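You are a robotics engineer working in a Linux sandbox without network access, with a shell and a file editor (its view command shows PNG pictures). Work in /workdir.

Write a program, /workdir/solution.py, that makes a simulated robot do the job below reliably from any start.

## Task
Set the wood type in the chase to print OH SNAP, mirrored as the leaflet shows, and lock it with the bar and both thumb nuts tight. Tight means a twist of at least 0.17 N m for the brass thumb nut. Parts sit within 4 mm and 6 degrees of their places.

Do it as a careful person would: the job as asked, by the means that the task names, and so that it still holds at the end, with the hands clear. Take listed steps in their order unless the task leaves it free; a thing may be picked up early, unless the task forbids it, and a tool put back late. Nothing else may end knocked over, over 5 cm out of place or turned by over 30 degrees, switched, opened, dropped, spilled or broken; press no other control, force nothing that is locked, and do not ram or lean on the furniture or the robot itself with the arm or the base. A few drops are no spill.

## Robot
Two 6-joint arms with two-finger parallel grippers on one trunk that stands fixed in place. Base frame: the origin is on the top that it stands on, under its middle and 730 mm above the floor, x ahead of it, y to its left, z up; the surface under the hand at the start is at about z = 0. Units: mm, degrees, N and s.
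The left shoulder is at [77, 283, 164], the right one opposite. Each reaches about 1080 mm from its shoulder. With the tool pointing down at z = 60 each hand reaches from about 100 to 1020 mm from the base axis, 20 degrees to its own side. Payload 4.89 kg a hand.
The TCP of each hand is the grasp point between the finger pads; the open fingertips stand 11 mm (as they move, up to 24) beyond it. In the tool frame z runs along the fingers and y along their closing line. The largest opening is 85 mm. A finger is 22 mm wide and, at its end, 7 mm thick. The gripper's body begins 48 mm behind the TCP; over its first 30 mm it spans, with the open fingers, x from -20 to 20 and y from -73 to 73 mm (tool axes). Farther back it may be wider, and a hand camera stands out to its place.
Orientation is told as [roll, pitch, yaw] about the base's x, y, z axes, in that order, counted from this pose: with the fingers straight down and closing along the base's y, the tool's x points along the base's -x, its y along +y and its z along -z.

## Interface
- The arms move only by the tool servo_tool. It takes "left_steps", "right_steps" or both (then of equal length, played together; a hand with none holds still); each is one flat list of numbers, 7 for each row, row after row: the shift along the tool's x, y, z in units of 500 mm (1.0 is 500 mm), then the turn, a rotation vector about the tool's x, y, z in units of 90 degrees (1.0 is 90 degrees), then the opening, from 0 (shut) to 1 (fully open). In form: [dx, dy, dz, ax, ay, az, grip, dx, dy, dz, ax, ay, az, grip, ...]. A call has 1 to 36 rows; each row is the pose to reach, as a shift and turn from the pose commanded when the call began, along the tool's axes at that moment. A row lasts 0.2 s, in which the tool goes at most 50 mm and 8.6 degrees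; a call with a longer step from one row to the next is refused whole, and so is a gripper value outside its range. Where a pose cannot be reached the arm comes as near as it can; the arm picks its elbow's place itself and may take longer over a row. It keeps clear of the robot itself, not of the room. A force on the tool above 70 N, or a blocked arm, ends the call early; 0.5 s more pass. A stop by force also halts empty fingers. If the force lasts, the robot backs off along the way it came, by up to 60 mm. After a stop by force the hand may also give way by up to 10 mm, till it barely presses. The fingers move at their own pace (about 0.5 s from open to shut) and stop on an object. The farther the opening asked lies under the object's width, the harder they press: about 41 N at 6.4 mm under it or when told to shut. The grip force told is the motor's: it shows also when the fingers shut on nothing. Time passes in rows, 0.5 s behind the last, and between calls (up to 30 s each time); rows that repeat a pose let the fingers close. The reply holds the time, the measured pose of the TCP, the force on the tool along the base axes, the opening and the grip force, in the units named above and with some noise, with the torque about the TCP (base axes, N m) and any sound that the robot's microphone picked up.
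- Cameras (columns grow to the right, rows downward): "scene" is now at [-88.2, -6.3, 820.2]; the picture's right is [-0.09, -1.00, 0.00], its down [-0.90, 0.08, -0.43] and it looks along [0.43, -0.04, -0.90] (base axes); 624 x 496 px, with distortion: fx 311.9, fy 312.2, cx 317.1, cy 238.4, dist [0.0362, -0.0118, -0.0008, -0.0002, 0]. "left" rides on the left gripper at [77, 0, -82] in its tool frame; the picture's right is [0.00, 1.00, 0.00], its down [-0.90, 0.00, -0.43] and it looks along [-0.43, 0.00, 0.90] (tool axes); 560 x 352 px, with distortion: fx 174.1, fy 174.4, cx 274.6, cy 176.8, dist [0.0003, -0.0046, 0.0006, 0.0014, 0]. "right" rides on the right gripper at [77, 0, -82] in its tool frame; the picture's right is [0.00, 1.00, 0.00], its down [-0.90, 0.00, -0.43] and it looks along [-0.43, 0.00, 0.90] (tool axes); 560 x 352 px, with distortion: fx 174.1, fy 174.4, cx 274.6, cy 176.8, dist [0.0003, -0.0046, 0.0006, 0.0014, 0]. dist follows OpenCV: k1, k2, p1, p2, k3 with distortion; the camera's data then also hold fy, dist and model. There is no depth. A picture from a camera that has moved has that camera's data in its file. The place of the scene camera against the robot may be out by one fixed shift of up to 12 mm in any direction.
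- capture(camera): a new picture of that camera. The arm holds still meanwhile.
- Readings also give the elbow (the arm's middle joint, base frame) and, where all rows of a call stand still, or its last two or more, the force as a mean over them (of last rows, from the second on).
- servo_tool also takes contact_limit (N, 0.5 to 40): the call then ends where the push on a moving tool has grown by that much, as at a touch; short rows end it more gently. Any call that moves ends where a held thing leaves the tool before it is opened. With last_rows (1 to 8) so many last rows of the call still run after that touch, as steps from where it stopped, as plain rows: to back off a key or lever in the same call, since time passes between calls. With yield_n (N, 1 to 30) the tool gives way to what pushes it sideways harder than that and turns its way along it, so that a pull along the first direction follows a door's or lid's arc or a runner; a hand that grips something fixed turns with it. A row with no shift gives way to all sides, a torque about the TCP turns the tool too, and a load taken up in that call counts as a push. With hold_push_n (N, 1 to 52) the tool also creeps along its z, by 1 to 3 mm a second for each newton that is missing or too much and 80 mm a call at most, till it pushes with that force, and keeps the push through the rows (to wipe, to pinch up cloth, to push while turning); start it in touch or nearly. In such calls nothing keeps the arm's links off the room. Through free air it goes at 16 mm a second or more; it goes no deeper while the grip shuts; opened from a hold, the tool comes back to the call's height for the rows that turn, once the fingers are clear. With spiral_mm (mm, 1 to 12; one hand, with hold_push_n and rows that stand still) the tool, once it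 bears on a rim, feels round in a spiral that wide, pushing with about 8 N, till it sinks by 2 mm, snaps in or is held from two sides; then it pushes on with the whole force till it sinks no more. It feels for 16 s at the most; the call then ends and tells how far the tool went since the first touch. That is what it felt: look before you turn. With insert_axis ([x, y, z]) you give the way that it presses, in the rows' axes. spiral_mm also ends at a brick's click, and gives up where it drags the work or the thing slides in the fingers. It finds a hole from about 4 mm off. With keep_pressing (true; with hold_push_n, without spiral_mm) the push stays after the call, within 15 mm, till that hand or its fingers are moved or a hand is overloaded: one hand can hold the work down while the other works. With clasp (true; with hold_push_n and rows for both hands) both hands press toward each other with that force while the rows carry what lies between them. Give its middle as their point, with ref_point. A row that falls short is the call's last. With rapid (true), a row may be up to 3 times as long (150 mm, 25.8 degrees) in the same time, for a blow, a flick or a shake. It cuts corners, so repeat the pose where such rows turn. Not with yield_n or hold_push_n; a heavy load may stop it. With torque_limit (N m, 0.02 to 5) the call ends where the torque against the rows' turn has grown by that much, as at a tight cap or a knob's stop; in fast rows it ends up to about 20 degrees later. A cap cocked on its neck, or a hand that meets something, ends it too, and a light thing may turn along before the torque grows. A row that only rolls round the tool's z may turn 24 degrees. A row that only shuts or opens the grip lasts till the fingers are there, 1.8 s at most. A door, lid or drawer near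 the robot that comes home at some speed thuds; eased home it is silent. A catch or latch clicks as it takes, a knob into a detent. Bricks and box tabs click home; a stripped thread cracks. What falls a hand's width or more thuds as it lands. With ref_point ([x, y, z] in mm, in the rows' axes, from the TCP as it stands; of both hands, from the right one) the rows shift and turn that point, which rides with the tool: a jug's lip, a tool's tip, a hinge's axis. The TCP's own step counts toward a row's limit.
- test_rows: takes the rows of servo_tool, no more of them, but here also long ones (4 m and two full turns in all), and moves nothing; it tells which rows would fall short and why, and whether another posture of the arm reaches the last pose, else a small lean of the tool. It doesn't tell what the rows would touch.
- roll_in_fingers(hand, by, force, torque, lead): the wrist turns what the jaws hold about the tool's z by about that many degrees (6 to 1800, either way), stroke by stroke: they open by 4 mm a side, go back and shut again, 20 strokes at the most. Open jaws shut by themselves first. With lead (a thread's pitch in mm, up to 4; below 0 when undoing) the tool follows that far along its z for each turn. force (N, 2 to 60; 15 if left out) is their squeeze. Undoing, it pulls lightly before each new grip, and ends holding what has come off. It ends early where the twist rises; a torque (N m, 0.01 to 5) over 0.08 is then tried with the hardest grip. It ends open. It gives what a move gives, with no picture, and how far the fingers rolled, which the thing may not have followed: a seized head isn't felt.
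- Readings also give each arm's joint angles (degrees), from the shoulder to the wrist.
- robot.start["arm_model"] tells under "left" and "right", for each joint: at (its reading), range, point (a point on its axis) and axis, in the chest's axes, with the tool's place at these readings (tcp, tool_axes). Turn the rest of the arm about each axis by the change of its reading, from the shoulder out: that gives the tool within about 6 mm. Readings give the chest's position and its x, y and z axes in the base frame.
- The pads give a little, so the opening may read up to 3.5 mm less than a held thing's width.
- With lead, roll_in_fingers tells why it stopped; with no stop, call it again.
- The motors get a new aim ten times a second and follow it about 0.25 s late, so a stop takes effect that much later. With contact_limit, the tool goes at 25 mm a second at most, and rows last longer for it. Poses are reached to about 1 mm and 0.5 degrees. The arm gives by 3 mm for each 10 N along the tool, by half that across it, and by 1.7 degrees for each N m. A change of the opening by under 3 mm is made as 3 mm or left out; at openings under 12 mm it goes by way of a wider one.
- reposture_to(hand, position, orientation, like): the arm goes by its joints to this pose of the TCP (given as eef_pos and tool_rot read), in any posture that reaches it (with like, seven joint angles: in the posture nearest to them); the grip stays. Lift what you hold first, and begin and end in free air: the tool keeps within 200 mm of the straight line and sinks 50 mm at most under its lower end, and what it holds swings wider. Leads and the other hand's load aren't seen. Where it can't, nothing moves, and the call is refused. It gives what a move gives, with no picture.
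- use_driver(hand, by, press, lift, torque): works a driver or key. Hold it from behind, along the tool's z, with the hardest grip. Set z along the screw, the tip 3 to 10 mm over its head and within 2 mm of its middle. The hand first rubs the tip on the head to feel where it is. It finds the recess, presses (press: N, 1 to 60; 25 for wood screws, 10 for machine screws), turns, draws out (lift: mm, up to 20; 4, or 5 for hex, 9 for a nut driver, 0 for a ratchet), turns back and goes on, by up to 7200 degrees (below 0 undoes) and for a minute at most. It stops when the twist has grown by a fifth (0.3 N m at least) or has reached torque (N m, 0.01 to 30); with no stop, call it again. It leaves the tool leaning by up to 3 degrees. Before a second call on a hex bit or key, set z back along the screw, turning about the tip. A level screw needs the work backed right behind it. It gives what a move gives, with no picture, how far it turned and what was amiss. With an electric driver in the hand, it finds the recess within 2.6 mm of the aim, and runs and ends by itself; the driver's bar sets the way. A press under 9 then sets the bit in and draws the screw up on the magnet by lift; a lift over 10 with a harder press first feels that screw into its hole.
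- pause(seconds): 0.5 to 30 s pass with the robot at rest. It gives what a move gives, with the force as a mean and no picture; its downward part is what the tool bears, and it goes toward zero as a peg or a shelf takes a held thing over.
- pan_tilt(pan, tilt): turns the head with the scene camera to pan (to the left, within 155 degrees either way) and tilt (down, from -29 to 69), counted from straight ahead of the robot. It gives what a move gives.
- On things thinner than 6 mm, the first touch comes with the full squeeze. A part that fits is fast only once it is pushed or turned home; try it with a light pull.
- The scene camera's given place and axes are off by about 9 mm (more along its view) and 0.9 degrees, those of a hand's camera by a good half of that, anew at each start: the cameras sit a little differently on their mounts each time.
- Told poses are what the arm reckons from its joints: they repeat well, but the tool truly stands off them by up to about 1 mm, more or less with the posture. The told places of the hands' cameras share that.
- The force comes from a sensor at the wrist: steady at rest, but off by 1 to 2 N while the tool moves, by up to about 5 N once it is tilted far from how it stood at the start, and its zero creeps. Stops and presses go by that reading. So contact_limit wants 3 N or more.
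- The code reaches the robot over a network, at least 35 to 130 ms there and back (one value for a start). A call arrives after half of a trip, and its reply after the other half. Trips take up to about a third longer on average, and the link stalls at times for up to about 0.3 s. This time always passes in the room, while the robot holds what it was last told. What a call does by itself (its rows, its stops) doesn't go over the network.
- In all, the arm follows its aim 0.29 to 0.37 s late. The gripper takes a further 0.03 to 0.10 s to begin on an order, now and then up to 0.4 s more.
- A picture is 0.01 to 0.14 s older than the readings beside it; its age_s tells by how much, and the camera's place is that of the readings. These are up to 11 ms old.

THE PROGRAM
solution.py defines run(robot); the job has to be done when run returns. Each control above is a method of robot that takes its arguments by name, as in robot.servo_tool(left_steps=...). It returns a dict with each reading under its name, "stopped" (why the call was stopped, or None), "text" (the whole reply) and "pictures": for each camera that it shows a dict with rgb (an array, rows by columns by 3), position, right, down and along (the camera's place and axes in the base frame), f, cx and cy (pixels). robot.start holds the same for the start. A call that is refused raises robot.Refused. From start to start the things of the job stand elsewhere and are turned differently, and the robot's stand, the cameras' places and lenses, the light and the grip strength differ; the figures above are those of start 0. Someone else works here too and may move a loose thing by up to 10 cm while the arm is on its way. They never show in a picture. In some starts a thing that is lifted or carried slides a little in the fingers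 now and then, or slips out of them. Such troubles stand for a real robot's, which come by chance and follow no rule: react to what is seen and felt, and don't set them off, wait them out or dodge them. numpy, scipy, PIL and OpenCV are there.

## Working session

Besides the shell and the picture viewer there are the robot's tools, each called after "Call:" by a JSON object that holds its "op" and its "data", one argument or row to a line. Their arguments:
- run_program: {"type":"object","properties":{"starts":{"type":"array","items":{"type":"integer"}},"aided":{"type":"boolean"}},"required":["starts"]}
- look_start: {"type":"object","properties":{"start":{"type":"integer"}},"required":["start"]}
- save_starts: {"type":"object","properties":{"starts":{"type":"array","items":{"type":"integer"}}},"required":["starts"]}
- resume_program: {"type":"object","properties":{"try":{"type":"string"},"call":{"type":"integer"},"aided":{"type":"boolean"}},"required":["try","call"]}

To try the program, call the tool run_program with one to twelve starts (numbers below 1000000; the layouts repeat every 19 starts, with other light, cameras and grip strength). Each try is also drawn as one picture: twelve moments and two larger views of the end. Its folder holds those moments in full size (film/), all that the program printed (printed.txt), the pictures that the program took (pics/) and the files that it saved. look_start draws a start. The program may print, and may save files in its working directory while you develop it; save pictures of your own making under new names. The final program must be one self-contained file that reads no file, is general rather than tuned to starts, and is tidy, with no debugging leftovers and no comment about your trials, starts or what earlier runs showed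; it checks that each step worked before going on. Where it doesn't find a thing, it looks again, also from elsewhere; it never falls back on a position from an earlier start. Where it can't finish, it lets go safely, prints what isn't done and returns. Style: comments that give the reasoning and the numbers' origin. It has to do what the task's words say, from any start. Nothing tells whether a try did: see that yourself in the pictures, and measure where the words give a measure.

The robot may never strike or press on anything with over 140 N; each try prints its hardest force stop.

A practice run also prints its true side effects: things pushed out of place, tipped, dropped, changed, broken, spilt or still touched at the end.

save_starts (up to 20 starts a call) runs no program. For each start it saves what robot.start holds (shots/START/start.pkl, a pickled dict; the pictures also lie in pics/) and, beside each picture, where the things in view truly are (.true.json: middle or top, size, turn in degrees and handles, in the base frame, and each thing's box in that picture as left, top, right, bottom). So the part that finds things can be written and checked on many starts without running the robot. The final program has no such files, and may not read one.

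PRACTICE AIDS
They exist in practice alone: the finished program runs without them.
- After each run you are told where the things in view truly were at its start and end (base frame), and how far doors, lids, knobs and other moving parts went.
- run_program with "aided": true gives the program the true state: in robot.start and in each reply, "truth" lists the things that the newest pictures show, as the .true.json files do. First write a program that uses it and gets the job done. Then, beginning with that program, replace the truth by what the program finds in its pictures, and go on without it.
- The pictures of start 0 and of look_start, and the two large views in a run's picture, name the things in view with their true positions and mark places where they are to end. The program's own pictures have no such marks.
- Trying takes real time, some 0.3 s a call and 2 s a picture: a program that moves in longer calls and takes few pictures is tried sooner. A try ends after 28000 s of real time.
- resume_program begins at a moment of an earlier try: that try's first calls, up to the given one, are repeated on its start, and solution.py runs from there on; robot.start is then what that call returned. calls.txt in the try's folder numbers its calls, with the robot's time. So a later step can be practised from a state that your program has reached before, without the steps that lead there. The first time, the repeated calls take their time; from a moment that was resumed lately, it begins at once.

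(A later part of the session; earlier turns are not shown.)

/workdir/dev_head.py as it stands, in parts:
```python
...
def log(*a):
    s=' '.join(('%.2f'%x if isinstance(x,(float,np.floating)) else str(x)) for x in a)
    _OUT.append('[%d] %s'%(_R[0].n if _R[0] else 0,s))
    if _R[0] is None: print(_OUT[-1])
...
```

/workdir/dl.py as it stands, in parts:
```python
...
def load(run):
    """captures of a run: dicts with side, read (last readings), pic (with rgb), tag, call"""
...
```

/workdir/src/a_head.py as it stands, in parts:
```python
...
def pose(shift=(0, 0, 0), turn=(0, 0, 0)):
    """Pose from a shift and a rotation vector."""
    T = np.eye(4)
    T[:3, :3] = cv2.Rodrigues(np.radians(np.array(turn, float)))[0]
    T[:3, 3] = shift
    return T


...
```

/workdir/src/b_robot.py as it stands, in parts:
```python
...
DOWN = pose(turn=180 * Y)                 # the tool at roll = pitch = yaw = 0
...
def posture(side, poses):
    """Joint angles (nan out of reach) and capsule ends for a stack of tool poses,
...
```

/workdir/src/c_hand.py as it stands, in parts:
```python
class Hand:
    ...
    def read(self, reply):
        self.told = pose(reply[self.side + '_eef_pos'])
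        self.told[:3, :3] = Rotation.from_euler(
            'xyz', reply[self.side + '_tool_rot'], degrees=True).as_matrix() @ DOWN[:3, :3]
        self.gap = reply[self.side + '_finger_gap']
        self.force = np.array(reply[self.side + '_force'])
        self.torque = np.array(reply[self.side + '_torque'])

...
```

```bash
cd /workdir && cat src/f_find.py; cat dev_head.py build.sh x1.py lg.py; ls runs | tail -20
```

```text
# ------------------------------------------------------------- finding things

def edge_scores(shapes, poses, views, at, shifts, smoothing):
    """How much of a shape's edges the pictures show, less a third of all its edges, in mm
    per picture; for each shape, each of its poses (all near at) and each shift."""
    reach = int(max(norm(s.half) for s in shapes) * 1.3 + norm(shifts).max() + 8)
    n = 2 * reach + 1
    scores = [np.zeros((len(P), len(shifts))) for P in poses]
    trust = np.array([norm(view.eye - at) for view in views]) ** -3
    for view, share in zip(views, trust / trust.sum()):
        # Resample at 1 pixel per mm on a plane that faces the camera, so that
        # shifting the shape only shifts its picture.
        along = unit(at - view.eye)
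        right = unit(np.cross(along, view.pose[:3, 1]))
        plane = np.array([np.cross(along, right), right])
        uv = view.project(at + (grid(range(n), range(n)) - reach).reshape(n, n, 2) @ plane)

        def slope(image, clear):
            """As a complex number of size under 1: steps steeper than clear all count alike."""
            g = np.dstack(np.gradient(blur(image, smoothing))) @ [1, 1j]
            return g / np.hypot(abs(g), clear)

        # The tint falls across a contour, woodiness rises out of a letter, and the
        # brightness steps either way (hence the square) across any edge of the body.
        field = np.dstack([slope(shapes[0].tint(view.tints(uv)), 0.025), slope(view.woodiness(uv), 0.08),
                           slope(sample(view.logs, uv)[..., 1], 0.025) ** 2, np.ones((n, n))])
        field = (field * view.shows(uv)[..., None]).astype(np.complex64).ravel()
        steps = np.rint(shifts @ plane.T).astype(int) @ [4 * n, 4]
        for shape, P, score in zip(shapes, poses, scores):
            turns = P[:, :3, :3]
            place, across, length, contour = shape.seen_from(np.einsum('ni,nij->nj', view.eye - P[:, :3, 3], turns))
            k, e = np.nonzero(length)
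            ray = np.einsum('nij,nj->ni', turns[k], place[k, e]) + P[k, :3, 3] - view.eye
            pixel = np.rint(ray @ plane.T * (norm(at - view.eye) / (ray @ along))[:, None]) + reach
            pixels, which = np.unique(np.clip(pixel, 0, n - 1).astype(int) @ [4 * n, 4], return_inverse=True)
            column, used = 4 * which[:, None] + np.arange(4), (pixels[:, None] + np.arange(4)).ravel()
            out = np.einsum('nij,nj->ni', turns[k], across[k, e]) @ plane.T @ [1, -1j]
            tinted, letter = contour[k, e], ((shape.edges[:, 9] == MARK) & (shape.edges[:, 10] > 0))[e]
            weight = length[k, e, None] * np.column_stack([
                -0.7 * out * tinted, out * letter, 0.6 * out ** 2 * ~letter,
                -np.where(letter, 1, 0.6 + 0.7 * tinted) / 3])
            table = sparse.csr_matrix((weight.astype(np.complex64).ravel(), column.ravel(),
                                       4 * np.searchsorted(k, np.arange(len(P) + 1))), (len(P), len(used)))
            score += (table @ field.take(used[:, None] + steps, mode='wrap')).real * share
    return scores


def edge_score(thing, views):
    return edge_scores([thing.shape], [thing.pose[None]], views, thing.at, np.zeros((1, 3)), 0.8)[0].item()


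def nudge(thing, views, shifts, turns):
    """Give a thing the best of some small shifts and turns, as a start for a close fit."""
    poses = np.array([pose(thing.at, turn) @ shifted(thing.pose, -thing.at) for turn in turns])
    scores = edge_scores([thing.shape], [poses], views, thing.at, shifts, 1.2)[0]
    scores -= norm(shifts) + norm(turns)[:, None] / 2      # in doubt, stay put
    k, j = np.unravel_index(scores.argmax(), scores.shape)
    thing.pose = shifted(poses[k], shifts[j])


def letter_match(thing, views):
    """Correlation of a block's face with its letter in the views that face it best; nan if none does."""
    if thing.name not in TYPE:
        return 1.0
    face = grid(np.arange(1 - thing.shape.half[0], thing.shape.half[0] - 0.9), np.arange(-16, 16.1), [FACE - 0.5])
    pixels = np.rint(face[:, :2] * 10 + 200).astype(int)
    letter = blur(thing.shape.letter.astype(np.float32), 9)[pixels[:, 1], pixels[:, 0]]
    matches = []
    for view in views:
        uv = view.project(apply(thing.pose, face))
        if angle(view.eye - thing.at, thing.pose[:3, 2]) < 66 and view.shows(uv).mean() > 0.9:
            matches.append(-np.corrcoef(letter, view.woodiness(uv[None])[0])[0, 1])
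    return np.mean(sorted(matches)[-2:]) if matches else np.nan


def resting_poses(shape, at, yaws, board, chase, tipped):
    """Ways for a shape to rest at a spot: on any face, level, over the board's edge or tipped in the chase."""
    long = shape.half[0] > 30
    local = apply(inv(board.pose), at[None])[0, :2]
    outside = np.abs(local) - BOARD_HALF
    near = 27 + long * shape.half[0] * np.abs(pose(turn=np.mean(yaws) * Z)[:3, 0] @ board.pose[:3, :2])
    rests = [(0 * Z, 0)] * int(outside.max() > -5) + [(0 * Z, BOARD_TOP)] * int(outside.max() < 5)
    if (np.abs(apply(inv(chase.pose), at[None])[0, :2]) < chase.shape.half[:2] + 5).all():
        rests += [(0 * Z, PLATE_TOP + height) for height in (0, RAIL, 2 * FACE)]
        rests += [(s * tilt * axis, PLATE_TOP + height) for tilt in ((6, 20) if long else (15, 32))
                  for axis in chase.pose[:3, :2].T for s in (1, -1) for height in (0, RAIL)] * tipped
    for k in np.nonzero(np.abs(outside) < near)[0]:
        edge = np.cross(Z, board.pose[:3, k]) * np.sign(local[k])
        rests += [(tilt * edge, 0) for tilt in (range(3, 36, 3) if long else (14, 23, 32))]
    faces = [0 * X, 90 * X]
    if shape.name in TYPE:
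        faces += [-90 * X, 90 * Y, -90 * Y, 180 * X]
    turns = np.array([pose(turn=yaw * Z) @ pose(turn=face) for face in faces for yaw in yaws])
    poses = []
    for tilt, ground in rests:
        P = pose(at, tilt) @ turns
        P[:, 2, 3] = ground + shape.depth(P)
        poses.append(P)
    return np.vstack(poses)


def alike(one, other):
    """Whether two things are of one kind and turned the same way, as far as can be told."""
    if one.name != other.name or one.name not in TYPE:
        return one.name == other.name and abs(one.pose[:3, 2] @ other.pose[:3, 2]) > 0.9
    up = one.pose[:3, 1] @ other.pose[:3, 1]
    return one.pose[:3, 2] @ other.pose[:3, 2] > 0.9 and (abs(up) if one.name in HALF_TURN_ALIKE else up) > 0.9


def settle(thing, board, chase):
    """Lay a thing exactly flat where it can only be lying flat, on the board or beside it."""
    outline = apply(thing.pose, np.vstack([0 * X, thing.shape.edges[:, :3]]))
    outside = (np.abs(apply(inv(board.pose), outline)[:, :2]) - BOARD_HALF).max(1)
    up = thing.pose[:3, :3] @ np.rint(thing.pose[2, :3])
    if angle(up, Z) < 10 and (outside[0] < -3 or outside.min() > 0) and not chase.covers(outline, 0).any():
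        flat = pose(thing.at, unit(np.cross(up, Z)) * angle(up, Z)) @ shifted(thing.pose, -thing.at)
        flat[2, 3] = BOARD_TOP * (outside[0] < 0) + thing.shape.depth(flat)
        if abs(flat[2, 3] - thing.at[2]) < 4:
            thing.pose = flat


def identify(at, shapes, views, board, chase, yaws=range(0, 360, 10)):
    """The shape and pose that best explain what the views show within 12 mm of a spot, or None."""
    views = sorted((v for v in views if v.shows(v.project(at))), key=lambda v: norm(v.eye - at))[:4]
    if not views:
        return None
    shifts = grid(range(-12, 13, 2), range(-12, 13, 2), [0])
    shifts = shifts[norm(shifts) < 13]
    poses = [resting_poses(shape, at, yaws, board, chase, len(shapes) == 1) for shape in shapes]
    showing, hiding = [], []
    for shape, P, score in zip(shapes, poses, edge_scores(shapes, poses, views, at, shifts, 1.5)):
        # A letter scores low till it is fitted closely, so the best guesses that
        # show it go on to the fit whatever those that hide it have scored.
        shown = (P[:, :3, 2] @ unit(np.array([v.eye for v in views]) - at).T).max(1) > 0.4
        for some, guesses in ((shown, showing), (~shown, hiding)):
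            chosen = []
            for k in np.nonzero(some)[0][np.argsort(-score.max(1)[some])][:12]:
                guess = Thing(shape, shifted(P[k], shifts[score[k].argmax()]))
                guess.score = score[k].max()
                if len(chosen) < 2 and not any(alike(guess, other) for other in chosen):
                    chosen.append(guess)
            guesses += chosen
    guesses = sorted(showing, key=lambda g: -g.score)[:12] + sorted(hiding, key=lambda g: -g.score)[:4]
    slab = shifted(board.pose, -8 * Z), np.r_[BOARD_HALF - 2, 5]
    for guess in guesses:
        fit(guess, views, (5, 5, 3, 5, 5, 5), (3, 3, 2, 1.5, 1.5), [slab])
        guess.score = edge_score(guess, views)
    best = max(guesses, key=lambda guess: guess.score)
    lead = best.score - max([guess.score for guess in guesses if not alike(guess, best)], default=0)
    settle(best, board, chase)
    share = fit(best, views, (2, 2, 0.4, 0.3, 0.3, 3), (2, 1.5, 1.5), [slab])
    best.sure = lead > 5 and share > 0.4 and letter_match(best, views) > 0.7
    best.lead, best.share, best.match = lead, share, letter_match(best, views)  # dbg
    return best if best.score > 15 else None


def opened(mask, cells):
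    disc = cv2.getStructuringElement(cv2.MORPH_ELLIPSE, (cells, cells))
    return cv2.morphologyEx(mask.astype(np.uint8), cv2.MORPH_OPEN, disc) > 0


def patches(mask):
    """The connected patches of a mask, largest first."""
    _, labels, stats, _ = cv2.connectedComponentsWithStats(mask.astype(np.uint8))
    return [labels == 1 + k for k in np.argsort(-stats[1:, cv2.CC_STAT_AREA])[:12]]


def rectangle(points, z):
    """Pose and size of the least rectangle round some points, with x along its
    long side and y away from the robot."""
    middle, size, turn = cv2.minAreaRect(points[:, :2].astype(np.float32))
    return pose((*middle, z), ((turn + 90 * (size[1] > size[0])) % 180 - 180) * Z), np.sort(size)[::-1]


def tints_at(cells, views):
    """The tints that each view shows at some cells, and where they count."""
    tints, known = [], []
    for view in views:
        uv, ray = view.project(cells), view.eye - cells
        tints.append(view.tints(uv))
        known.append(view.shows(uv) & (ray[..., 2] > 0.4 * norm(ray)) & (norm(ray) < (450 if view.hand else 2000)))
    return np.array(tints), np.array(known)


def median(values, known):
    """Median over the views, so that what stands above a cell drops out; 0 where none saw it."""
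    count = known.sum(0)
    ranked = np.sort(np.where(known, values, np.inf), 0)
    return np.where(count > 0, np.take_along_axis(ranked, (count[None] - 1) // 2, 0)[0], 0)


def find_board(views, z):
    """The blue board, and the chase as the large gap in it (or None), in a level cut at z."""
    x, y = np.arange(0, 900, 2.0), np.arange(-800, 800, 2.0)
    cells = grid(x, y, [z]).reshape(len(x), len(y), 3)
    tints, known = tints_at(cells, views)
    # Red over blue is about -0.45 on the board, 0 on steel and 0.45 on the table.
    blue = patches(opened(cv2.medianBlur((median(tints.sum(-1), known) < -0.22).astype(np.uint8), 5), 3))
    if not blue or blue[0].sum() < 5000:
        return None, None
    board = Thing(BOARD, rectangle(cells[blue[0]], BOARD_TOP)[0])
    hull = np.zeros(blue[0].shape, np.uint8)
    cv2.fillConvexPoly(hull, cv2.convexHull(cv2.findNonZero(blue[0].astype(np.uint8))), 1)
    for gap in patches(opened((hull > 0) & ~blue[0] & known.any(0), 35)):
        T, size = rectangle(cells[gap], PLATE_TOP)
        if np.abs(size - 2 * CHASE.half[:2]).max() < 35:
            return board, Thing(CHASE, T)
    return board, None


class Plan:
    """The work area from above at 2 mm per cell, sorted by colour."""

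    def __init__(self, views, board, chase):
        x, y = np.arange(-500, 501, 2.0), np.arange(-300, 281, 2.0)
        self.local = grid(x, y, [0]).reshape(len(x), len(y), 3)
        outside = (np.abs(self.local[..., :2]) - BOARD_HALF).max(-1)
        on_chase = chase.covers(apply(board.pose, self.local), 2)
        # 5 mm over the ground, but level with the board's edge so that the edge stays sharp.
        self.local[..., 2] = np.clip(-outside / 4, 5 - BOARD_TOP, 5) + on_chase * (PLATE_TOP - BOARD_TOP)
        self.cells = apply(board.pose, self.local)
        tints, known = tints_at(self.cells, views)
        # Each camera has its own colour cast: count tints from the table's.
        table = (outside > 0) & (self.local[..., 1] < BOARD_HALF[1])
        for hand in {view.hand for view in views}:
            own = np.array([view.hand is hand for view in views])
            tints[own] -= np.median(tints[own][known[own] & table], 0)
        warmth = median(tints.sum(-1), known)
        blue, steel = np.median(warmth[outside < 0]), np.median(warmth[chase.covers(self.cells, 0) & (warmth < -0.2)])
        self.red = median(RED(tints), known) > 0.3
        self.grey = (np.abs(warmth - steel) < 0.4 * (steel - blue)) & ~chase.covers(self.cells, 6)
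        # The table's own tints scatter by 0.03.
        self.odd = known.any(0) & np.select(
            [chase.covers(self.cells, 6), outside < 0],
            [warmth > steel / 2, warmth > (blue + steel) / 2], median(norm(tints), known) > 0.08)


def find_leaflet(plan, board):
    """Boxes round the leaflet, which stands behind the board, and the cells that it covers."""
    behind_board = plan.local[..., 1] > BOARD_HALF[1] + 8
    sheets = patches(opened(plan.grey & behind_board, 5))
    if not sheets or sheets[0].sum() < 2000:
        raise Trouble('the leaflet was not found')
    foot = plan.local[sheets[0]]
    front = np.percentile(foot[:, 1], 0.5)
    left, right = np.percentile(foot[foot[:, 1] < front + 14, 0], (0.5, 99.5))
    # It is 265 high and leans back by 20 degrees.
    box = board.pose @ pose(((left + right) / 2, front, -BOARD_TOP), -20 * X) @ pose((0, 60, 141))
    x, y, _ = np.moveaxis(plan.local, -1, 0)
    flare = 4 + 0.5 * np.maximum(y - front - 40, 0)        # seen aslant, it hides more further back
    return (box, np.array([(right - left) / 2 + 2, 60, 141])), (y > front - 3) & (x > left - flare) & (x < right + flare)


def find_things(views, board, chase, fixed):
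    """Everything that lies about besides the fixed things, and the leaflet's box."""
    plan = Plan(views, board, chase)
    leaflet, done = find_leaflet(plan, board)
    for thing in fixed:
        done |= thing.covers(plan.cells, 14)
    things = []
    for name, mask in (('spacer', plan.red), ('bar', plan.grey)):
        shape = SHAPES[name]
        for patch in patches(opened(mask & ~done, 5)):
            T, size = rectangle(plan.cells[patch], 15)
            if abs(size[0] / shape.half[0] - 2) < 0.5 and size[1] < 60:
                thing = identify(T[:3, 3], [shape], views, board, chase, turn_of(T)[2] + np.arange(-4, 5, 2))
                if thing:
                    things.append(thing)
                    done |= thing.covers(plan.cells, 6)
                    break
    rest = opened(cv2.medianBlur((plan.odd & ~done).astype(np.uint8), 3), 5)
    while True:
        depth = blur(cv2.distanceTransform((rest & ~done).astype(np.uint8), cv2.DIST_L2, 5), 2)
        if depth.max() < 2.3:              # the narrowest block gives 3 cells
            return things, leaflet
        at = plan.cells[np.unravel_index(depth.argmax(), depth.shape)] + 8 * Z
        thing = identify(at, SMALL, views, board, chase)
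        done |= norm(plan.cells - at) < 18
        if thing and all(norm(thing.at - other.at) > 14 for other in things + fixed):
            things.append(thing)
            done |= thing.covers(plan.cells, 10)




# ---- dev only
import pickle as _pk, time as _time, traceback as _tb
np.set_printoptions(suppress=True,precision=2,linewidth=200)
_R=[None];_OUT=[]
def log(*a):
    s=' '.join(('%.2f'%x if isinstance(x,(float,np.floating)) else str(x)) for x in a)
    _OUT.append('[%d] %s'%(_R[0].n if _R[0] else 0,s))
    if _R[0] is None: print(_OUT[-1])
def _canon(n):
    for k in ('gingerbread man','snowflake','spacer','nut'):
        if k in n: return k
    if n=='locking bar': return 'bar'
    if n.startswith('excl'): return '!'
    return n.split()[1].upper() if n.startswith('letter') else n
def report(tag,t):
    if t is None: return log(tag,None)
    s=''
    if _R[0] is not None and _R[0].seen:
        x=min(_R[0].seen.values(),key=lambda x:norm(np.array(x['centre'])-t.at))
        s='| %s%s d %s tilt %d'%('' if _canon(x['name'])==t.name else 'WRONG ',_canon(x['name'])[:5],(np.array(x['centre'])-t.at).round(1),x['tilt'])
    log(tag,t.name[:5],t.at.round(),'tilt %d sure %d score %d lead %d share %.2f match %.2f'%(angle(t.pose[:3,2],Z),t.sure,t.score,t.lead,t.share,t.match),s)
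def mark(tag,job=None):
    log('==',tag,'cpu %.0f'%_time.process_time())
    if job and _R[0]: _R[0].states[_R[0].n]=_pk.dumps(_state(job))
def _state(job):
    th=lambda t:t and (t.name,t.pose,t.sure,t.inspected,t.score,next((k for k,s in enumerate(STEPS) if s[1] is t.place),None))
    return dict(board=job.board.pose,chase=job.chase.pose,leaflet=job.leaflet,loose=[th(t) for t in job.loose],fixed=[th(t) for t in job.fixed],
        hands=[dict(aim=h.aim,opening=h.opening,mount=h.mount,heading=h.heading,held=th(h.held),grasp=h.grasp) for h in job.hands])
def _restore(job,d):
    def th(x):
        if x is None: return None
        t=Thing(SHAPES[x[0]],np.array(x[1]));t.sure,t.inspected,t.score=x[2:5];t.place=None if x[5] is None else STEPS[x[5]][1];t.lead=t.share=t.match=0;return t
    job.board=Thing(BOARD,np.array(d['board']));job.chase=Thing(CHASE,np.array(d['chase']));job.leaflet=tuple(np.array(x) for x in d['leaflet'])
    job.loose=[th(x) for x in d['loose']];job.fixed=[th(x) for x in d['fixed']]
    for h,x in zip(job.hands,d['hands']):
        h.aim,h.opening,h.mount,h.heading,h.held=np.array(x['aim']),x['opening'],np.array(x['mount']),x['heading'],th(x['held']);h.grasp=None if x['grasp'] is None else np.array(x['grasp'])
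class Recorder:
    def __init__(s,robot):
        s._r=robot; s.Refused=robot.Refused; s.start=robot.start; s.log=[('start',{},s._strip(robot.start))]; s.n=0; s.seen={}; s.states={}
    def _strip(s,r):
        r=dict(r); r['pictures']={k:{a:b for a,b in v.items() if a!='rgb'} for k,v in r.get('pictures',{}).items()}; return r
    def __getattr__(s,name):
        f=getattr(s._r,name)
        def g(**kw):
            s.n+=1
            try: r=f(**kw)
            except s.Refused as e:
                s.log.append((name,kw,{'refused':str(e)})); log('REFUSED',name,str(e)[:150]); raise
            s.log.append((name,kw,s._strip(r)))
            t=r.get('truth') or []
            if isinstance(t,dict): t=sum((v if isinstance(v,list) else [] for v in t.values()),[])
            if name=='capture':
                for x in t:
                    if 'tilt' in x and x['size'][2]<30 and x['size'][0]<300: s.seen[x['name'],tuple(np.round(np.array(x['centre'])/20)) if 'nut' in x['name'] else 0]=x
            return r
        return g
_run=run
def run(robot):
    r=_R[0]=Recorder(robot)
    try: (globals().get('_resume') or _run)(r)
    except Exception: log(_tb.format_exc());print(_tb.format_exc()[-400:])
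    finally:
        _pk.dump(r.log,open('log.pkl','wb'));_pk.dump(r.states,open('states.pkl','wb'));open('dbg.txt','w').write('\n'.join(_OUT)+'\n')
#!/bin/bash
# ./build.sh [final | extra.py]
cd /workdir
if [ "$1" = final ]; then cat src/*.py | grep -v '# dbg$' > solution.py
else cat src/*.py dev_head.py $1 > solution.py; fi
python -c "import ast;ast.parse(open('solution.py').read())"
def _resume(robot):
    h=Hand(robot,'right')
    h.grip(14)
    h.play([h.aim]*3);t0=h.torque.copy();y0=h.told.copy();log('gap',h.gap,h.force,t0)
    base=h.aim.copy()
    for a in list(range(1,13))+[11,10,9,8,7,6,5,4,3,2,1,0]:
        h.play([base@pose(turn=a*Z)]*3)
        log(a,'turned %.1f'%turn_of(inv(y0)@h.told)[2],'torque',h.torque-t0,h.force)
        if abs(h.torque[2]-t0[2])>0.36: break
import sys,re
# lg.py run [from-regex] [to-regex] : condensed log
L=[l for l in open('/workdir/runs/%s/dbg.txt'%sys.argv[1]).read().split('\n') if l.startswith('[') or l.startswith('stopped') or l.startswith('fingers rolled') or 'Trouble' in l or 'Error' in l]
a=next((k for k,l in enumerate(L) if re.search(sys.argv[2],l)),0) if len(sys.argv)>2 else 0
b=next((k for k,l in enumerate(L) if k>a and re.search(sys.argv[3],l)),len(L)) if len(sys.argv)>3 else len(L)
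for l in L[a:b]:
    l=re.sub(r'stopped in row (\d+) \(\w+ hand\): the force on the tool changed by as much as was asked.*got','touch row \\1',l)
    print(re.sub(r' +',' ',l)[:230])
007_start6
007_start7
007_start8
007_start9
008_start19
009_start11
009_start12
009_start19
009_start9
010_start19
011_start1
011_start12
011_start14
011_start2
011_start7
012_start1
012_start10
012_start14
012_start3
012_start7
```

```bash
cd /workdir && ls runs/012_start1 runs/012_start1/film; python lg.py 012_start1 | tail -60 | head -50
```

```text
runs/012_start1:
calls.txt
dbg.txt
film
film.png
log.pkl
pics
printed.txt
solution.py
states.pkl

runs/012_start1/film:
00_0s.png
01_19s.png
02_44s.png
03_75s.png
04_99s.png
05_130s.png
06_193s.png
07_247s.png
08_316s.png
09_417s.png
10_518s.png
11_628s.png
[294] == step H cpu 105
[294] aside H right [0. 0. 0.] lean 44.94 grip [0. 1. 0.] [ 0.71 0. -0.71] [-14.06 0. 14.06] opening 52.00
[295] stop right stopped in row 2 (right hand): the arm was blocked (hand on something outside); the commanded pose is now the measured one [ 3.87 -2.02 2.33] [3.3 1.1 1.1] [ 487.4 -230.7 68.5]
[295] SETBACK the arm was stopped on its way
[295] == step H cpu 105
[295] aside H right [0. 0. 0.] lean 44.94 grip [0. 1. 0.] [ 0.71 0. -0.71] [-14.06 0. 14.06] opening 52.00
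[296] stop right stopped in row 2 (right hand): the arm was blocked (hand on something outside); the commanded pose is now the measured one [ 4.62 -2. 2.09] [3.2 1. 1. ] [ 487.1 -230.5 69.2]
[296] SETBACK the arm was stopped on its way
[296] == step H cpu 105
[296] aside H right [0. 0. 0.] lean 44.94 grip [0. 1. 0.] [ 0.71 0. -0.71] [-14.06 0. 14.06] opening 52.00
[297] stop right stopped in row 2 (right hand): the arm was blocked (hand on something outside); the commanded pose is now the measured one [ 4.37 -1.67 2.12] [2.9 1. 0.7] [ 487.4 -230.3 69. ]
[297] SETBACK the arm was stopped on its way
[297] == step H cpu 105
[297] aside H right [0. 0. 0.] lean 44.94 grip [0. 1. 0.] [ 0.71 0. -0.71] [-14.06 0. 14.06] opening 52.00
[298] stop right stopped in row 2 (right hand): the arm was blocked (hand on something outside); the commanded pose is now the measured one [ 4.48 -1.59 2.09] [3. 0.9 0.4] [ 487.4 -230.2 69.1]
[298] SETBACK the arm was stopped on its way
[298] == step H cpu 106
[298] aside H right [0. 0. 0.] lean 44.94 grip [0. 1. 0.] [ 0.71 0. -0.71] [-14.06 0. 14.06] opening 52.00
[299] stop right stopped in row 2 (right hand): the arm was blocked (hand on something outside); the commanded pose is now the measured one [ 4.48 -1.59 2.09] [2.9 1.2 0.6] [ 487.4 -230.2 69.1]
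[299] SETBACK the arm was stopped on its way
[299] == step H cpu 106
[299] aside H right [0. 0. 0.] lean 44.94 grip [0. 1. 0.] [ 0.71 0. -0.71] [-14.06 0. 14.06] opening 52.00
[300] stop right stopped in row 2 (right hand): the arm was blocked (hand on something outside); the commanded pose is now the measured one [ 4.76 -1.42 1.95] [3.3 1.3 0.9] [ 487.4 -230. 69.4]
[300] SETBACK the arm was stopped on its way
[300] == step H cpu 106
[300] aside H right [0. 0. 0.] lean 44.94 grip [0. 1. 0.] [ 0.71 0. -0.71] [-14.06 0. 14.06] opening 52.00
[301] stop right stopped in row 2 (right hand): the arm was blocked (hand on something outside); the commanded pose is now the measured one [ 5.05 -1.07 1.95] [2.7 1.3 0.6] [ 487.4 -229.6 69.6]
[301] SETBACK the arm was stopped on its way
[301] == step H cpu 107
[301] aside H right [0. 0. 0.] lean 44.94 grip [0. 1. 0.] [ 0.71 0. -0.71] [-14.06 0. 14.06] opening 52.00
[302] stop right stopped in row 2 (right hand): the arm was blocked (hand on something outside); the commanded pose is now the measured one [ 5.29 -0.99 1.77] [3.3 1.3 1.1] [ 487.4 -229.5 69.9]
[302] SETBACK the arm was stopped on its way
[302] == step H cpu 107
[302] aside H right [0. 0. 0.] lean 44.94 grip [0. 1. 0.] [ 0.71 0. -0.71] [-14.06 0. 14.06] opening 52.00
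[303] stop right stopped in row 2 (right hand): the arm was blocked (hand on something outside); the commanded pose is now the measured one [ 5.4 -0.9 1.74] [2.5 1.1 0.8] [ 487.4 -229.4 70. ]
[303] SETBACK the arm was stopped on its way
[303] == step H cpu 107
[303] aside H right [0. 0. 0.] lean 44.94 grip [0. 1. 0.] [ 0.71 0. -0.71] [-14.06 0. 14.06] opening 52.00
[304] stop right stopped in row 2 (right hand): the arm was blocked (hand on something outside); the commanded pose is now the measured one [ 5.31 -0.76 1.79] [2.5 0.8 0.4] [ 487.5 -229.3 69.9]
[304] SETBACK the arm was stopped on its way
[304] == step H cpu 108
[304] aside H right [0. 0. 0.] lean 44.94 grip [0. 1. 0.] [ 0.71 0. -0.71] [-14.06 0. 14.06] opening 52.00
[305] stop right stopped in row 2 (right hand): the arm was blocked (hand on something outside); the commanded pose is now the measured one [ 5.39 -0.71 1.58] [3.1 0.8 0.8] [ 487.6 -229.3 70.1]
[305] SETBACK the arm was stopped on its way
[305] == step H cpu 108
[305] aside H right [0. 0. 0.] lean 44.94 grip [0. 1. 0.] [ 0.71 0. -0.71] [-14.06 0. 14.06] opening 52.00
[306] stop right stopped in row 2 (right hand): the arm was blocked (hand on something outside); the commanded pose is now the measured one [ 4.85 -0.39 1.9 ] [3.1 1. 0.7] [ 487.9 -229.1 69.5]
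[306] SETBACK the arm was stopped on its way
[306] == step H cpu 108
[306] aside H right [0. 0. 0.] lean 44.94 grip [0. 1. 0.] [ 0.71 0. -0.71] [-14.06 0. 14.06] opening 52.00
```

```bash
cd /workdir && python lg.py 012_start7 | grep -n -i -B6 -A6 "blocked" | head -60
```

```text
23-[84] == step spacer cpu 40
24-[89] inspect 2 space [521. 200. 9.] tilt 89 sure 1 score 239 lead 239 share 0.70 match 1.00 | space d [ 0.3 0.4 -0.1] tilt 90
25-[89] aside spacer left [38. 0. 0.] lean 0.06 grip [-0. -0. -1.] [ 0. -1. 0.] [ 0. 28.5 0. ] opening 30.00
26-[95] hover left space [521. 200. 9.] tilt 89 sure 1 score 166 lead 0 share 0.79 match 1.00 | space d [-0.3 0. -0. ] tilt 90
27-[98] gripped 12.00 12.00 [-0.1 -0.2 0.8]
28-[100] in hand spacer share [0.91 0.82] shift [-0.14 0.06 -0.44] turn [0. 0.23 0.09] grip [-0.48 28.34 0.07]
29:[101] stop left stopped in row 13 (left hand): the arm was blocked (hand on something outside); the commanded pose is now the measured one [ 1.37 -11.43 4.83] [-1. 1.3 -1.6] [464. 248.3 79.8]
30-[101] SETBACK the arm was stopped on its way
31-[104] in hand spacer share [0.75 0.72] shift [-0. 0.11 -0.29] turn [0. 0.03 0.06] grip [-0.5 28.05 0.18]
32:[105] stop left stopped in row 3 (left hand): the arm was blocked (hand on something outside); the commanded pose is now the measured one [ 6.44 -20.22 1.31] [-0.9 1.6 -2.2] [458.9 251.2 88.8]
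33-[105] SETBACK the arm was stopped on its way
34-[108] in hand spacer share [0.75 0.72] shift [ 0.04 -0. -0.11] turn [-0. 0.1 0.03] grip [-0.51 27.94 0.17]
35:[109] stop left stopped in row 3 (left hand): the arm was blocked (hand on something outside); the commanded pose is now the measured one [ 7.86 -21.64 1.39] [-1.7 1.7 -1.4] [457.3 251.9 89.8]
36-[109] SETBACK the arm was stopped on its way
37-[112] in hand spacer share [0.77 0.73] shift [-0.07 0.02 0.11] turn [ 0. -0.14 0.02] grip [-0.51 28.06 0.19]
38:[113] stop left stopped in row 3 (left hand): the arm was blocked (hand on something outside); the commanded pose is now the measured one [ 8.42 -22.76 1.84] [-0.8 1.1 -2.5] [456.2 251.9 90.5]
39-[113] SETBACK the arm was stopped on its way
40-[116] in hand spacer share [0.84 0.76] shift [-0.02 -0.02 -0.03] turn [ 0. -0.01 0.04] grip [-0.53 28.03 0.18]
41:[117] stop left stopped in row 3 (left hand): the arm was blocked (hand on something outside); the commanded pose is now the measured one [ 9.59 -19.49 5.41] [-1.6 1.4 -1.6] [454.9 252.5 85.7]
42-[117] SETBACK the arm was stopped on its way
43-[120] in hand spacer share [0.86 0.79] shift [-0.04 0.01 0.11] turn [ 0.01 -0.07 -0.01] grip [-0.53 28.13 0.2 ]
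44-[124] put aside [38. 0. 0.] [443.3 259.7 38.1] [-0.3 -0.7 1.9]
45-[127] == step spacer cpu 44
46-[132] inspect 2 space [453. 245. 17.] tilt 0 sure 1 score 196 lead 110 share 0.90 match 1.00 | space d [-0.4 -0.9 -0.4] tilt 180
47-[136] hover left space [454. 245. 17.] tilt 0 sure 1 score 185 lead 0 share 0.72 match 1.00 | space d [-0.6 -0.8 -0.5] tilt 180
```

```bash
cd /workdir && cat > t30.py <<'E'
import pickle,sys,numpy as np
exec(''.join(open('src/'+f).read() for f in ('a_head.py','b_robot.py')))
np.set_printoptions(suppress=True,precision=1,linewidth=200)
for run,ns,side in (('012_start1',(288,289,290,291,292,293,294,306),'right'),('012_start7',(101,105,109,113,117,124),'left')):
    L=pickle.load(open('runs/%s/log.pkl'%run,'rb'))
    for n in ns:
        r=L[n][2]
        if side+'_eef_pos' not in r: continue
        T=pose(r[side+'_eef_pos']);T[:3,:3]=Rotation.from_euler('xyz',r[side+'_tool_rot'],degrees=True).as_matrix()@DOWN[:3,:3]
        j,e=posture(side,T[None])
        print(run,n,L[n][0],r['stopped'] and r['stopped'][:70],'tcp',T[:3,3],'z',T[:3,2].round(2)*100,'x',T[:3,0].round(2)*100,'j',j[0],np.array(r[side+'_joint angles']))
        if r['stopped']:
            for k in (4,5,6,7,11): print('   ',k,e[0,k].ravel())
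print(L[101][2]['text'])
E
python t30.py
```

```text
012_start1 288 servo_tool None tcp [ 458.9 -204.2   85.4] z [-11. -13. -98.] x [-25.  96. -10.] j [ 14.5   9.5 119.3 120.5  95.9  90.5] [ 14.5   9.5   0.  119.2 120.4  95.9  90.5]
012_start1 289 servo_tool None tcp [ 459.5 -200.2   85.5] z [-14. -25. -96.] x [ 48.  83. -29.] j [ 17.8  12.4 115.4 115.3 101.1 139. ] [ 17.8  12.4   0.  115.4 115.3 101.1 139. ]
012_start1 291 servo_tool stopped in row 20 (right hand): the arm was blocked (hand on something tcp [ 491.1 -230.4   68.4] z [-60.  35. -72.] x [-61.  39.  70.] j [ -3.   25.7 102.   87.   71.2  21.9] [ -3.   25.7   0.  102.   87.   71.2  21.9]
    4 [ 244.2 -422.6  547.1  553.9 -438.8  307.3]
    5 [ 552.9 -458.7  307.3  560.2 -318.9  307.3]
    6 [ 560.6 -311.9  307.3  636.3 -315.9  242.1]
    7 [ 648.3 -322.9  256.5  557.1 -269.3  147.4]
    11 [ 535.9 -255.6  178.8  501.4 -234.1  197.3]
012_start1 292 servo_tool stopped in row 2 (right hand): the arm was blocked (hand on something  tcp [ 479.4 -229.7   76.7] z [-61.  35. -71.] x [-61.  37.  70.] j [ -3.   23.9 103.3  86.1  71.2  20.7] [ -3.   23.9   0.  103.3  86.1  71.2  20.7]
    4 [ 232.5 -422.   552.5  544.1 -438.2  315.1]
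    5 [ 543.  -458.1  315.1  550.3 -318.3  315.1]
    6 [ 550.7 -311.3  315.1  625.9 -315.2  249.3]
    7 [ 638.  -322.3  263.6  546.  -268.6  155.2]
    11 [ 524.6 -255.7  186.8  489.8 -234.9  205.5]
012_start1 293 servo_tool stopped in row 2 (right hand): the arm was blocked (hand on something  tcp [ 476.3 -230.4   71.9] z [-61.  36. -71.] x [-61.  36.  70.] j [ -3.1  24.1 104.   86.7  71.2  20.4] [ -3.2  24.1   0.  104.1  86.7  71.2  20.4]
    4 [ 233.8 -422.5  551.9  541.6 -439.3  309.8]
    5 [ 540.5 -459.3  309.8  548.2 -319.5  309.8]
    6 [ 548.6 -312.5  309.8  623.4 -316.6  243.6]
    7 [ 635.6 -323.8  257.8  543.2 -269.6  150. ]
    11 [ 521.8 -256.8  181.7  487.1 -236.2  200.6]
012_start1 294 servo_tool stopped in row 2 (right hand): the arm was blocked (hand on something  tcp [ 475.6 -230.5   71.3] z [-61.  36. -71.] x [-61.  36.  71.] j [ -3.2  24.1 104.2  86.8  71.1  20.4] [ -3.2  24.2   0.  104.1  86.7  71.2  20.3]
    4 [ 233.8 -422.7  551.9  541.  -439.8  309. ]
    5 [ 539.9 -459.7  309.   547.7 -320.   309. ]
    6 [ 548.1 -313.   309.   622.8 -317.1  242.7]
    7 [ 635.  -324.3  256.9  542.5 -269.9  149.2]
    11 [ 521.2 -257.1  181.   486.6 -236.5  200. ]
012_start1 306 servo_tool stopped in row 2 (right hand): the arm was blocked (hand on something  tcp [ 487.9 -229.1   69.5] z [-61.  36. -71.] x [-61.  36.  71.] j [ -3.   25.7 102.   86.1  71.   20.4] [ -3.   25.7   0.  102.   86.1  71.   20.3]
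    4 [ 244.6 -422.6  546.9  554.2 -438.7  307. ]
    5 [ 553.1 -458.7  307.   560.4 -318.8  307. ]
    6 [ 560.8 -311.9  307.   635.5 -315.7  240.6]
    7 [ 647.7 -322.9  254.8  555.  -268.5  147.3]
    11 [ 533.7 -255.8  179.1  499.  -235.3  198.2]
012_start7 101 servo_tool stopped in row 13 (left hand): the arm was blocked (hand on something  tcp [464.  248.3  79.8] z [-65. -37. -66.] x [-48.  88.  -3.] j [ -5.4  23.9 104.   82.1  72.  -75.3] [ -5.4  23.9   0.  104.   82.1  71.9 -75.3]
    4 [232.  429.2 552.6 540.  458.4 311.8]
    5 [538.1 478.3 311.8 551.3 338.9 311.8]
    6 [551.9 331.9 311.8 621.3 338.5 240.1]
    7 [634.3 345.9 253.3 535.5 289.3 152.7]
    11 [519.7 326.3 154.9 489.9 357.6 143.9]
012_start7 105 servo_tool stopped in row 3 (left hand): the arm was blocked (hand on something o tcp [458.9 251.2  88.8] z [-67. -39. -63.] x [-50.  87.  -1.] j [ -6.1  23.7 103.4  78.9  71.6 -74.9] [ -6.1  23.7   0.  103.4  78.9  71.6 -74.9]
    4 [230.7 431.2 553.1 541.4 464.5 316.3]
    5 [539.3 484.4 316.3 554.2 345.2 316.3]
    6 [554.9 338.2 316.3 621.1 345.3 241.7]
    7 [634.5 353.1 254.4 532.6 294.  158.3]
    11 [516.2 330.6 161.1 485.3 361.3 151.3]
012_start7 109 servo_tool stopped in row 3 (left hand): the arm was blocked (hand on something o tcp [457.3 251.9  89.8] z [-68. -39. -62.] x [-50.  87.  -0.] j [ -6.3  23.9 103.3  78.1  71.5 -74.8] [ -6.3  23.8   0.  103.4  78.2  71.5 -74.8]
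    4 [231.7 432.  552.7 542.  466.5 315.7]
    5 [539.8 486.3 315.7 555.2 347.2 315.7]
    6 [556.  340.2 315.7 621.1 347.5 240.1]
    7 [634.7 355.4 252.5 531.8 295.3 158.1]
    11 [515.1 331.9 161.1 483.9 362.3 151.6]
012_start7 113 servo_tool stopped in row 3 (left hand): the arm was blocked (hand on something o tcp [456.2 251.9  90.5] z [-68. -40. -62.] x [-50.  87.  -0.] j [ -6.3  23.8 103.4  77.9  71.5 -74.8] [ -6.3  23.8   0.  103.4  77.9  71.5 -74.8]
    4 [231.3 432.  552.8 541.8 466.5 316. ]
    5 [539.5 486.4 316.  555.  347.3 316. ]
    6 [555.8 340.3 316.  620.6 347.5 240.2]
    7 [634.2 355.4 252.5 530.9 295.4 158.5]
    11 [514.3 331.9 161.5 483.  362.3 152.2]
012_start7 117 servo_tool stopped in row 3 (left hand): the arm was blocked (hand on something o tcp [454.9 252.5  85.7] z [-68. -40. -62.] x [-50.  87.  -0.] j [ -6.4  24.1 103.9  78.6  71.5 -74.9] [ -6.4  24.1   0.  103.8  78.6  71.6 -74.9]
    4 [233.  432.4 552.1 540.3 467.  311.2]
    5 [538.1 486.9 311.2 553.7 347.8 311.2]
    6 [554.5 340.8 311.2 619.3 348.1 235.4]
    7 [632.9 356.  247.7 529.6 296.  153.7]
    11 [513.  332.5 156.7 481.7 362.9 147.4]
012_start7 124 servo_tool None tcp [443.3 259.7  38.1] z [ 40. -68. -61.] x [-86. -50.  -0.] j [-28.7  15.7 158.6 176.4  37.9   2.4] [-28.8  15.6   0.  158.6 176.3  37.9   2.3]
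clock: 220.5
left_eef_pos: [464.0, 248.3, 79.8]
left_tool_rot: [-48.5, -1.5, -61.5]
left_force: [-1.0, 1.3, -1.6]
left_torque: [-0.19, 0.03, 0.11]
left_finger_gap: 12.0
left_grip_force: 28.7
left_joint angles: [-5.4, 23.9, 0.0, 104.0, 82.1, 71.9, -75.3]
left_elbow: [231.9, 428.9, 553.0]
right_eef_pos: [438.3, -561.1, 380.9]
right_tool_rot: [0.0, 0.1, -39.9]
right_force: [-1.1, -0.2, -0.3]
right_torque: [0.03, -0.16, 0.0]
right_finger_gap: 85.1
right_grip_force: 0.1
right_joint angles: [-39.9, -14.7, 0.0, 97.7, 82.9, 90.0, 0.0]
right_elbow: [-18.0, -345.9, 575.0]
left joints allow a turn about the tool's z of: [100.0, -250.0]
the left wrist leant on something, up to 66 N
chest position: [-0.0, 0.1, 164.0]
chest axes: [[1.0, -0.0001, 0.0], [0.0001, 1.0, 0.0], [0.0, 0.0, 1.0]]
head pan, tilt: [-7.2, 55.9]
hardest press of base, trunk or arm so far: 66 N
stops so far: 1
stopped in row 13 (left hand): the arm was blocked (hand on something outside); the commanded pose is now the measured one
```

View /workdir/runs/012_start1/film.png

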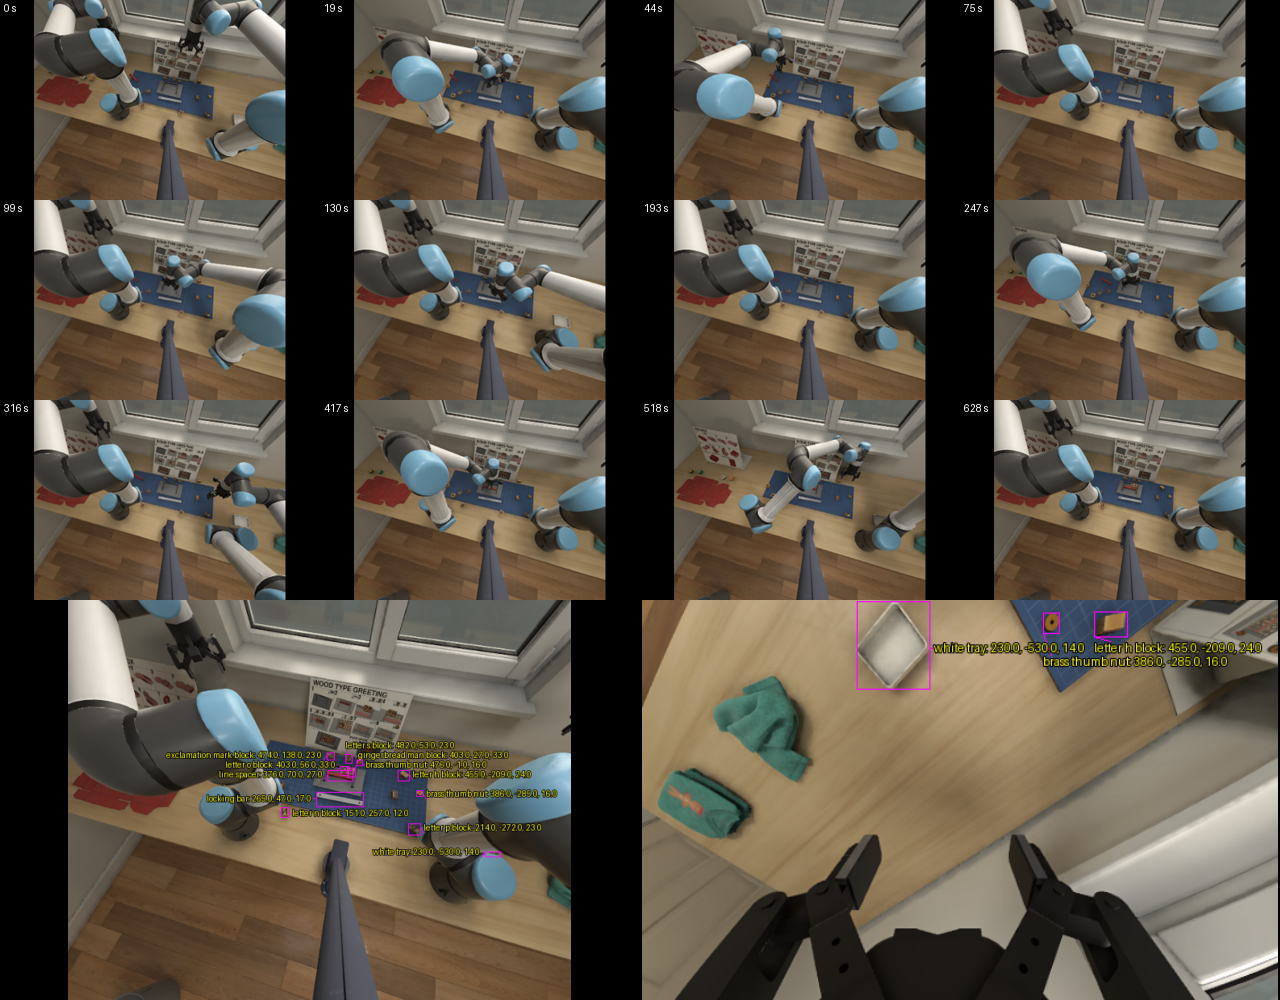

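```bash
cd /workdir && cat tr.py; ls shots | tr '\n' ' '; python - <<'E'
import json,glob,numpy as np
for s in range(19):
    out={}
    for f in glob.glob('shots/%d/pics/*.true.json'%s):
        d=json.load(open(f))
        L=d if isinstance(d,list) else sum((v for v in d.values() if isinstance(v,list)),[])
        for x in L:
            if isinstance(x,dict) and 'name' in x: out[x['name']]=x
    if s==0: print({k:(v.get('centre') or v.get('top'),v.get('size')) for k,v in out.items()})
    print(s,[(k[:14],np.round(v.get('centre') or v.get('top')).astype(int).tolist()) for k,v in out.items() if any(w in k for w in ('window','chase','leaflet','wall','sill'))])
E
```

```text
import json
def truth(s):
    out=[];seen=set()
    for c in ['scene','left','right']:
        d=json.load(open(f'/workdir/shots/{s}/pics/000_{c}.true.json'))
        for t in d['things']:
            k=(t['name'],tuple(t.get('centre',t.get('top',[]))))
            if k in seen: continue
            seen.add(k); out.append(t)
    return out
def short(n):
    return n.replace('letter ','').replace(' block','').replace('gingerbread man','ging').replace('snowflake','snow').replace('exclamation mark','!').replace('brass thumb ','').replace('wood type greeting ','').replace('printing ','').replace('locking ','').replace('line ','').replace('blue project ','')
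0 1 10 11 12 13 14 15 16 17 18 2 3 4 5 6 7 8 9 {'gingerbread man block': ([256.0, -369.0, 23.0], [30.0, 34.0, 23.0]), 'letter o block': ([377.0, 221.0, 23.0], [26.0, 34.0, 23.0]), 'letter h block': ([381.0, -437.0, 17.0], [25.0, 34.0, 23.0]), 'snowflake block': ([242.0, 378.0, 17.0], [32.0, 34.0, 23.0]), 'letter s block': ([475.0, -33.0, 23.0], [23.0, 34.0, 23.0]), 'letter n block': ([204.0, 240.0, 23.0], [26.0, 34.0, 23.0]), 'letter a block': ([366.0, 334.0, 23.0], [27.0, 34.0, 23.0]), 'letter p block': ([193.0, -121.0, 23.0], [24.0, 34.0, 23.0]), 'exclamation mark block': ([441.0, 161.0, 23.0], [14.0, 34.0, 23.0]), 'line spacer': ([457.0, 288.0, 17.0], [115.0, 18.0, 12.0]), 'locking bar': ([186.0, 14.0, 16.0], [200.0, 22.0, 12.0]), 'brass thumb nut': ([308.0, -434.0, 5.0], [24.0, 24.0, 10.0]), 'wood type greeting leaflet': ([610.0, -30.0, 133.0], [420.0, 193.0, 265.0]), 'printing chase': ([370.0, -30.0, 27.0], [220.0, 140.0, 31.0]), 'letter e block': ([345.0, -280.0, 23.0], [22.0, 34.0, 23.0])}
0 [('wood type gree', [610, -30, 133]), ('printing chase', [370, -30, 27])]
1 [('wood type gree', [610, 70, 133]), ('printing chase', [370, 70, 27])]
2 [('wood type gree', [610, 20, 133]), ('printing chase', [370, 20, 27])]
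3 [('wood type gree', [612, -84, 133]), ('printing chase', [370, -80, 27])]
4 [('wood type gree', [566, 15, 133]), ('printing chase', [320, 20, 27])]
5 [('wood type gree', [562, 13, 133]), ('printing chase', [320, 20, 27])]
6 [('wood type gree', [565, 40, 133]), ('printing chase', [320, 20, 27])]
7 [('wood type gree', [610, -80, 133]), ('printing chase', [370, -80, 27])]
8 [('wood type gree', [610, -80, 133]), ('printing chase', [370, -80, 27])]
9 [('wood type gree', [610, -130, 133]), ('printing chase', [370, -130, 27])]
10 [('wood type gree', [560, 70, 133]), ('printing chase', [320, 70, 27])]
11 [('wood type gree', [564, 70, 133]), ('printing chase', [320, -30, 27])]
12 [('wood type gree', [610, -30, 133]), ('printing chase', [370, -30, 27]), ('window handle', [779, -94, 647])]
13 [('wood type gree', [610, -80, 133]), ('printing chase', [370, -80, 27])]
14 [('wood type gree', [612, -9, 133]), ('printing chase', [370, -30, 27])]
15 [('wood type gree', [612, -18, 133]), ('printing chase', [370, -30, 27])]
16 [('wood type gree', [610, -80, 133]), ('printing chase', [370, -80, 27])]
17 [('wood type gree', [612, -83, 133])]
18 [('wood type gree', [610, -80, 133]), ('printing chase', [370, -80, 27])]
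```

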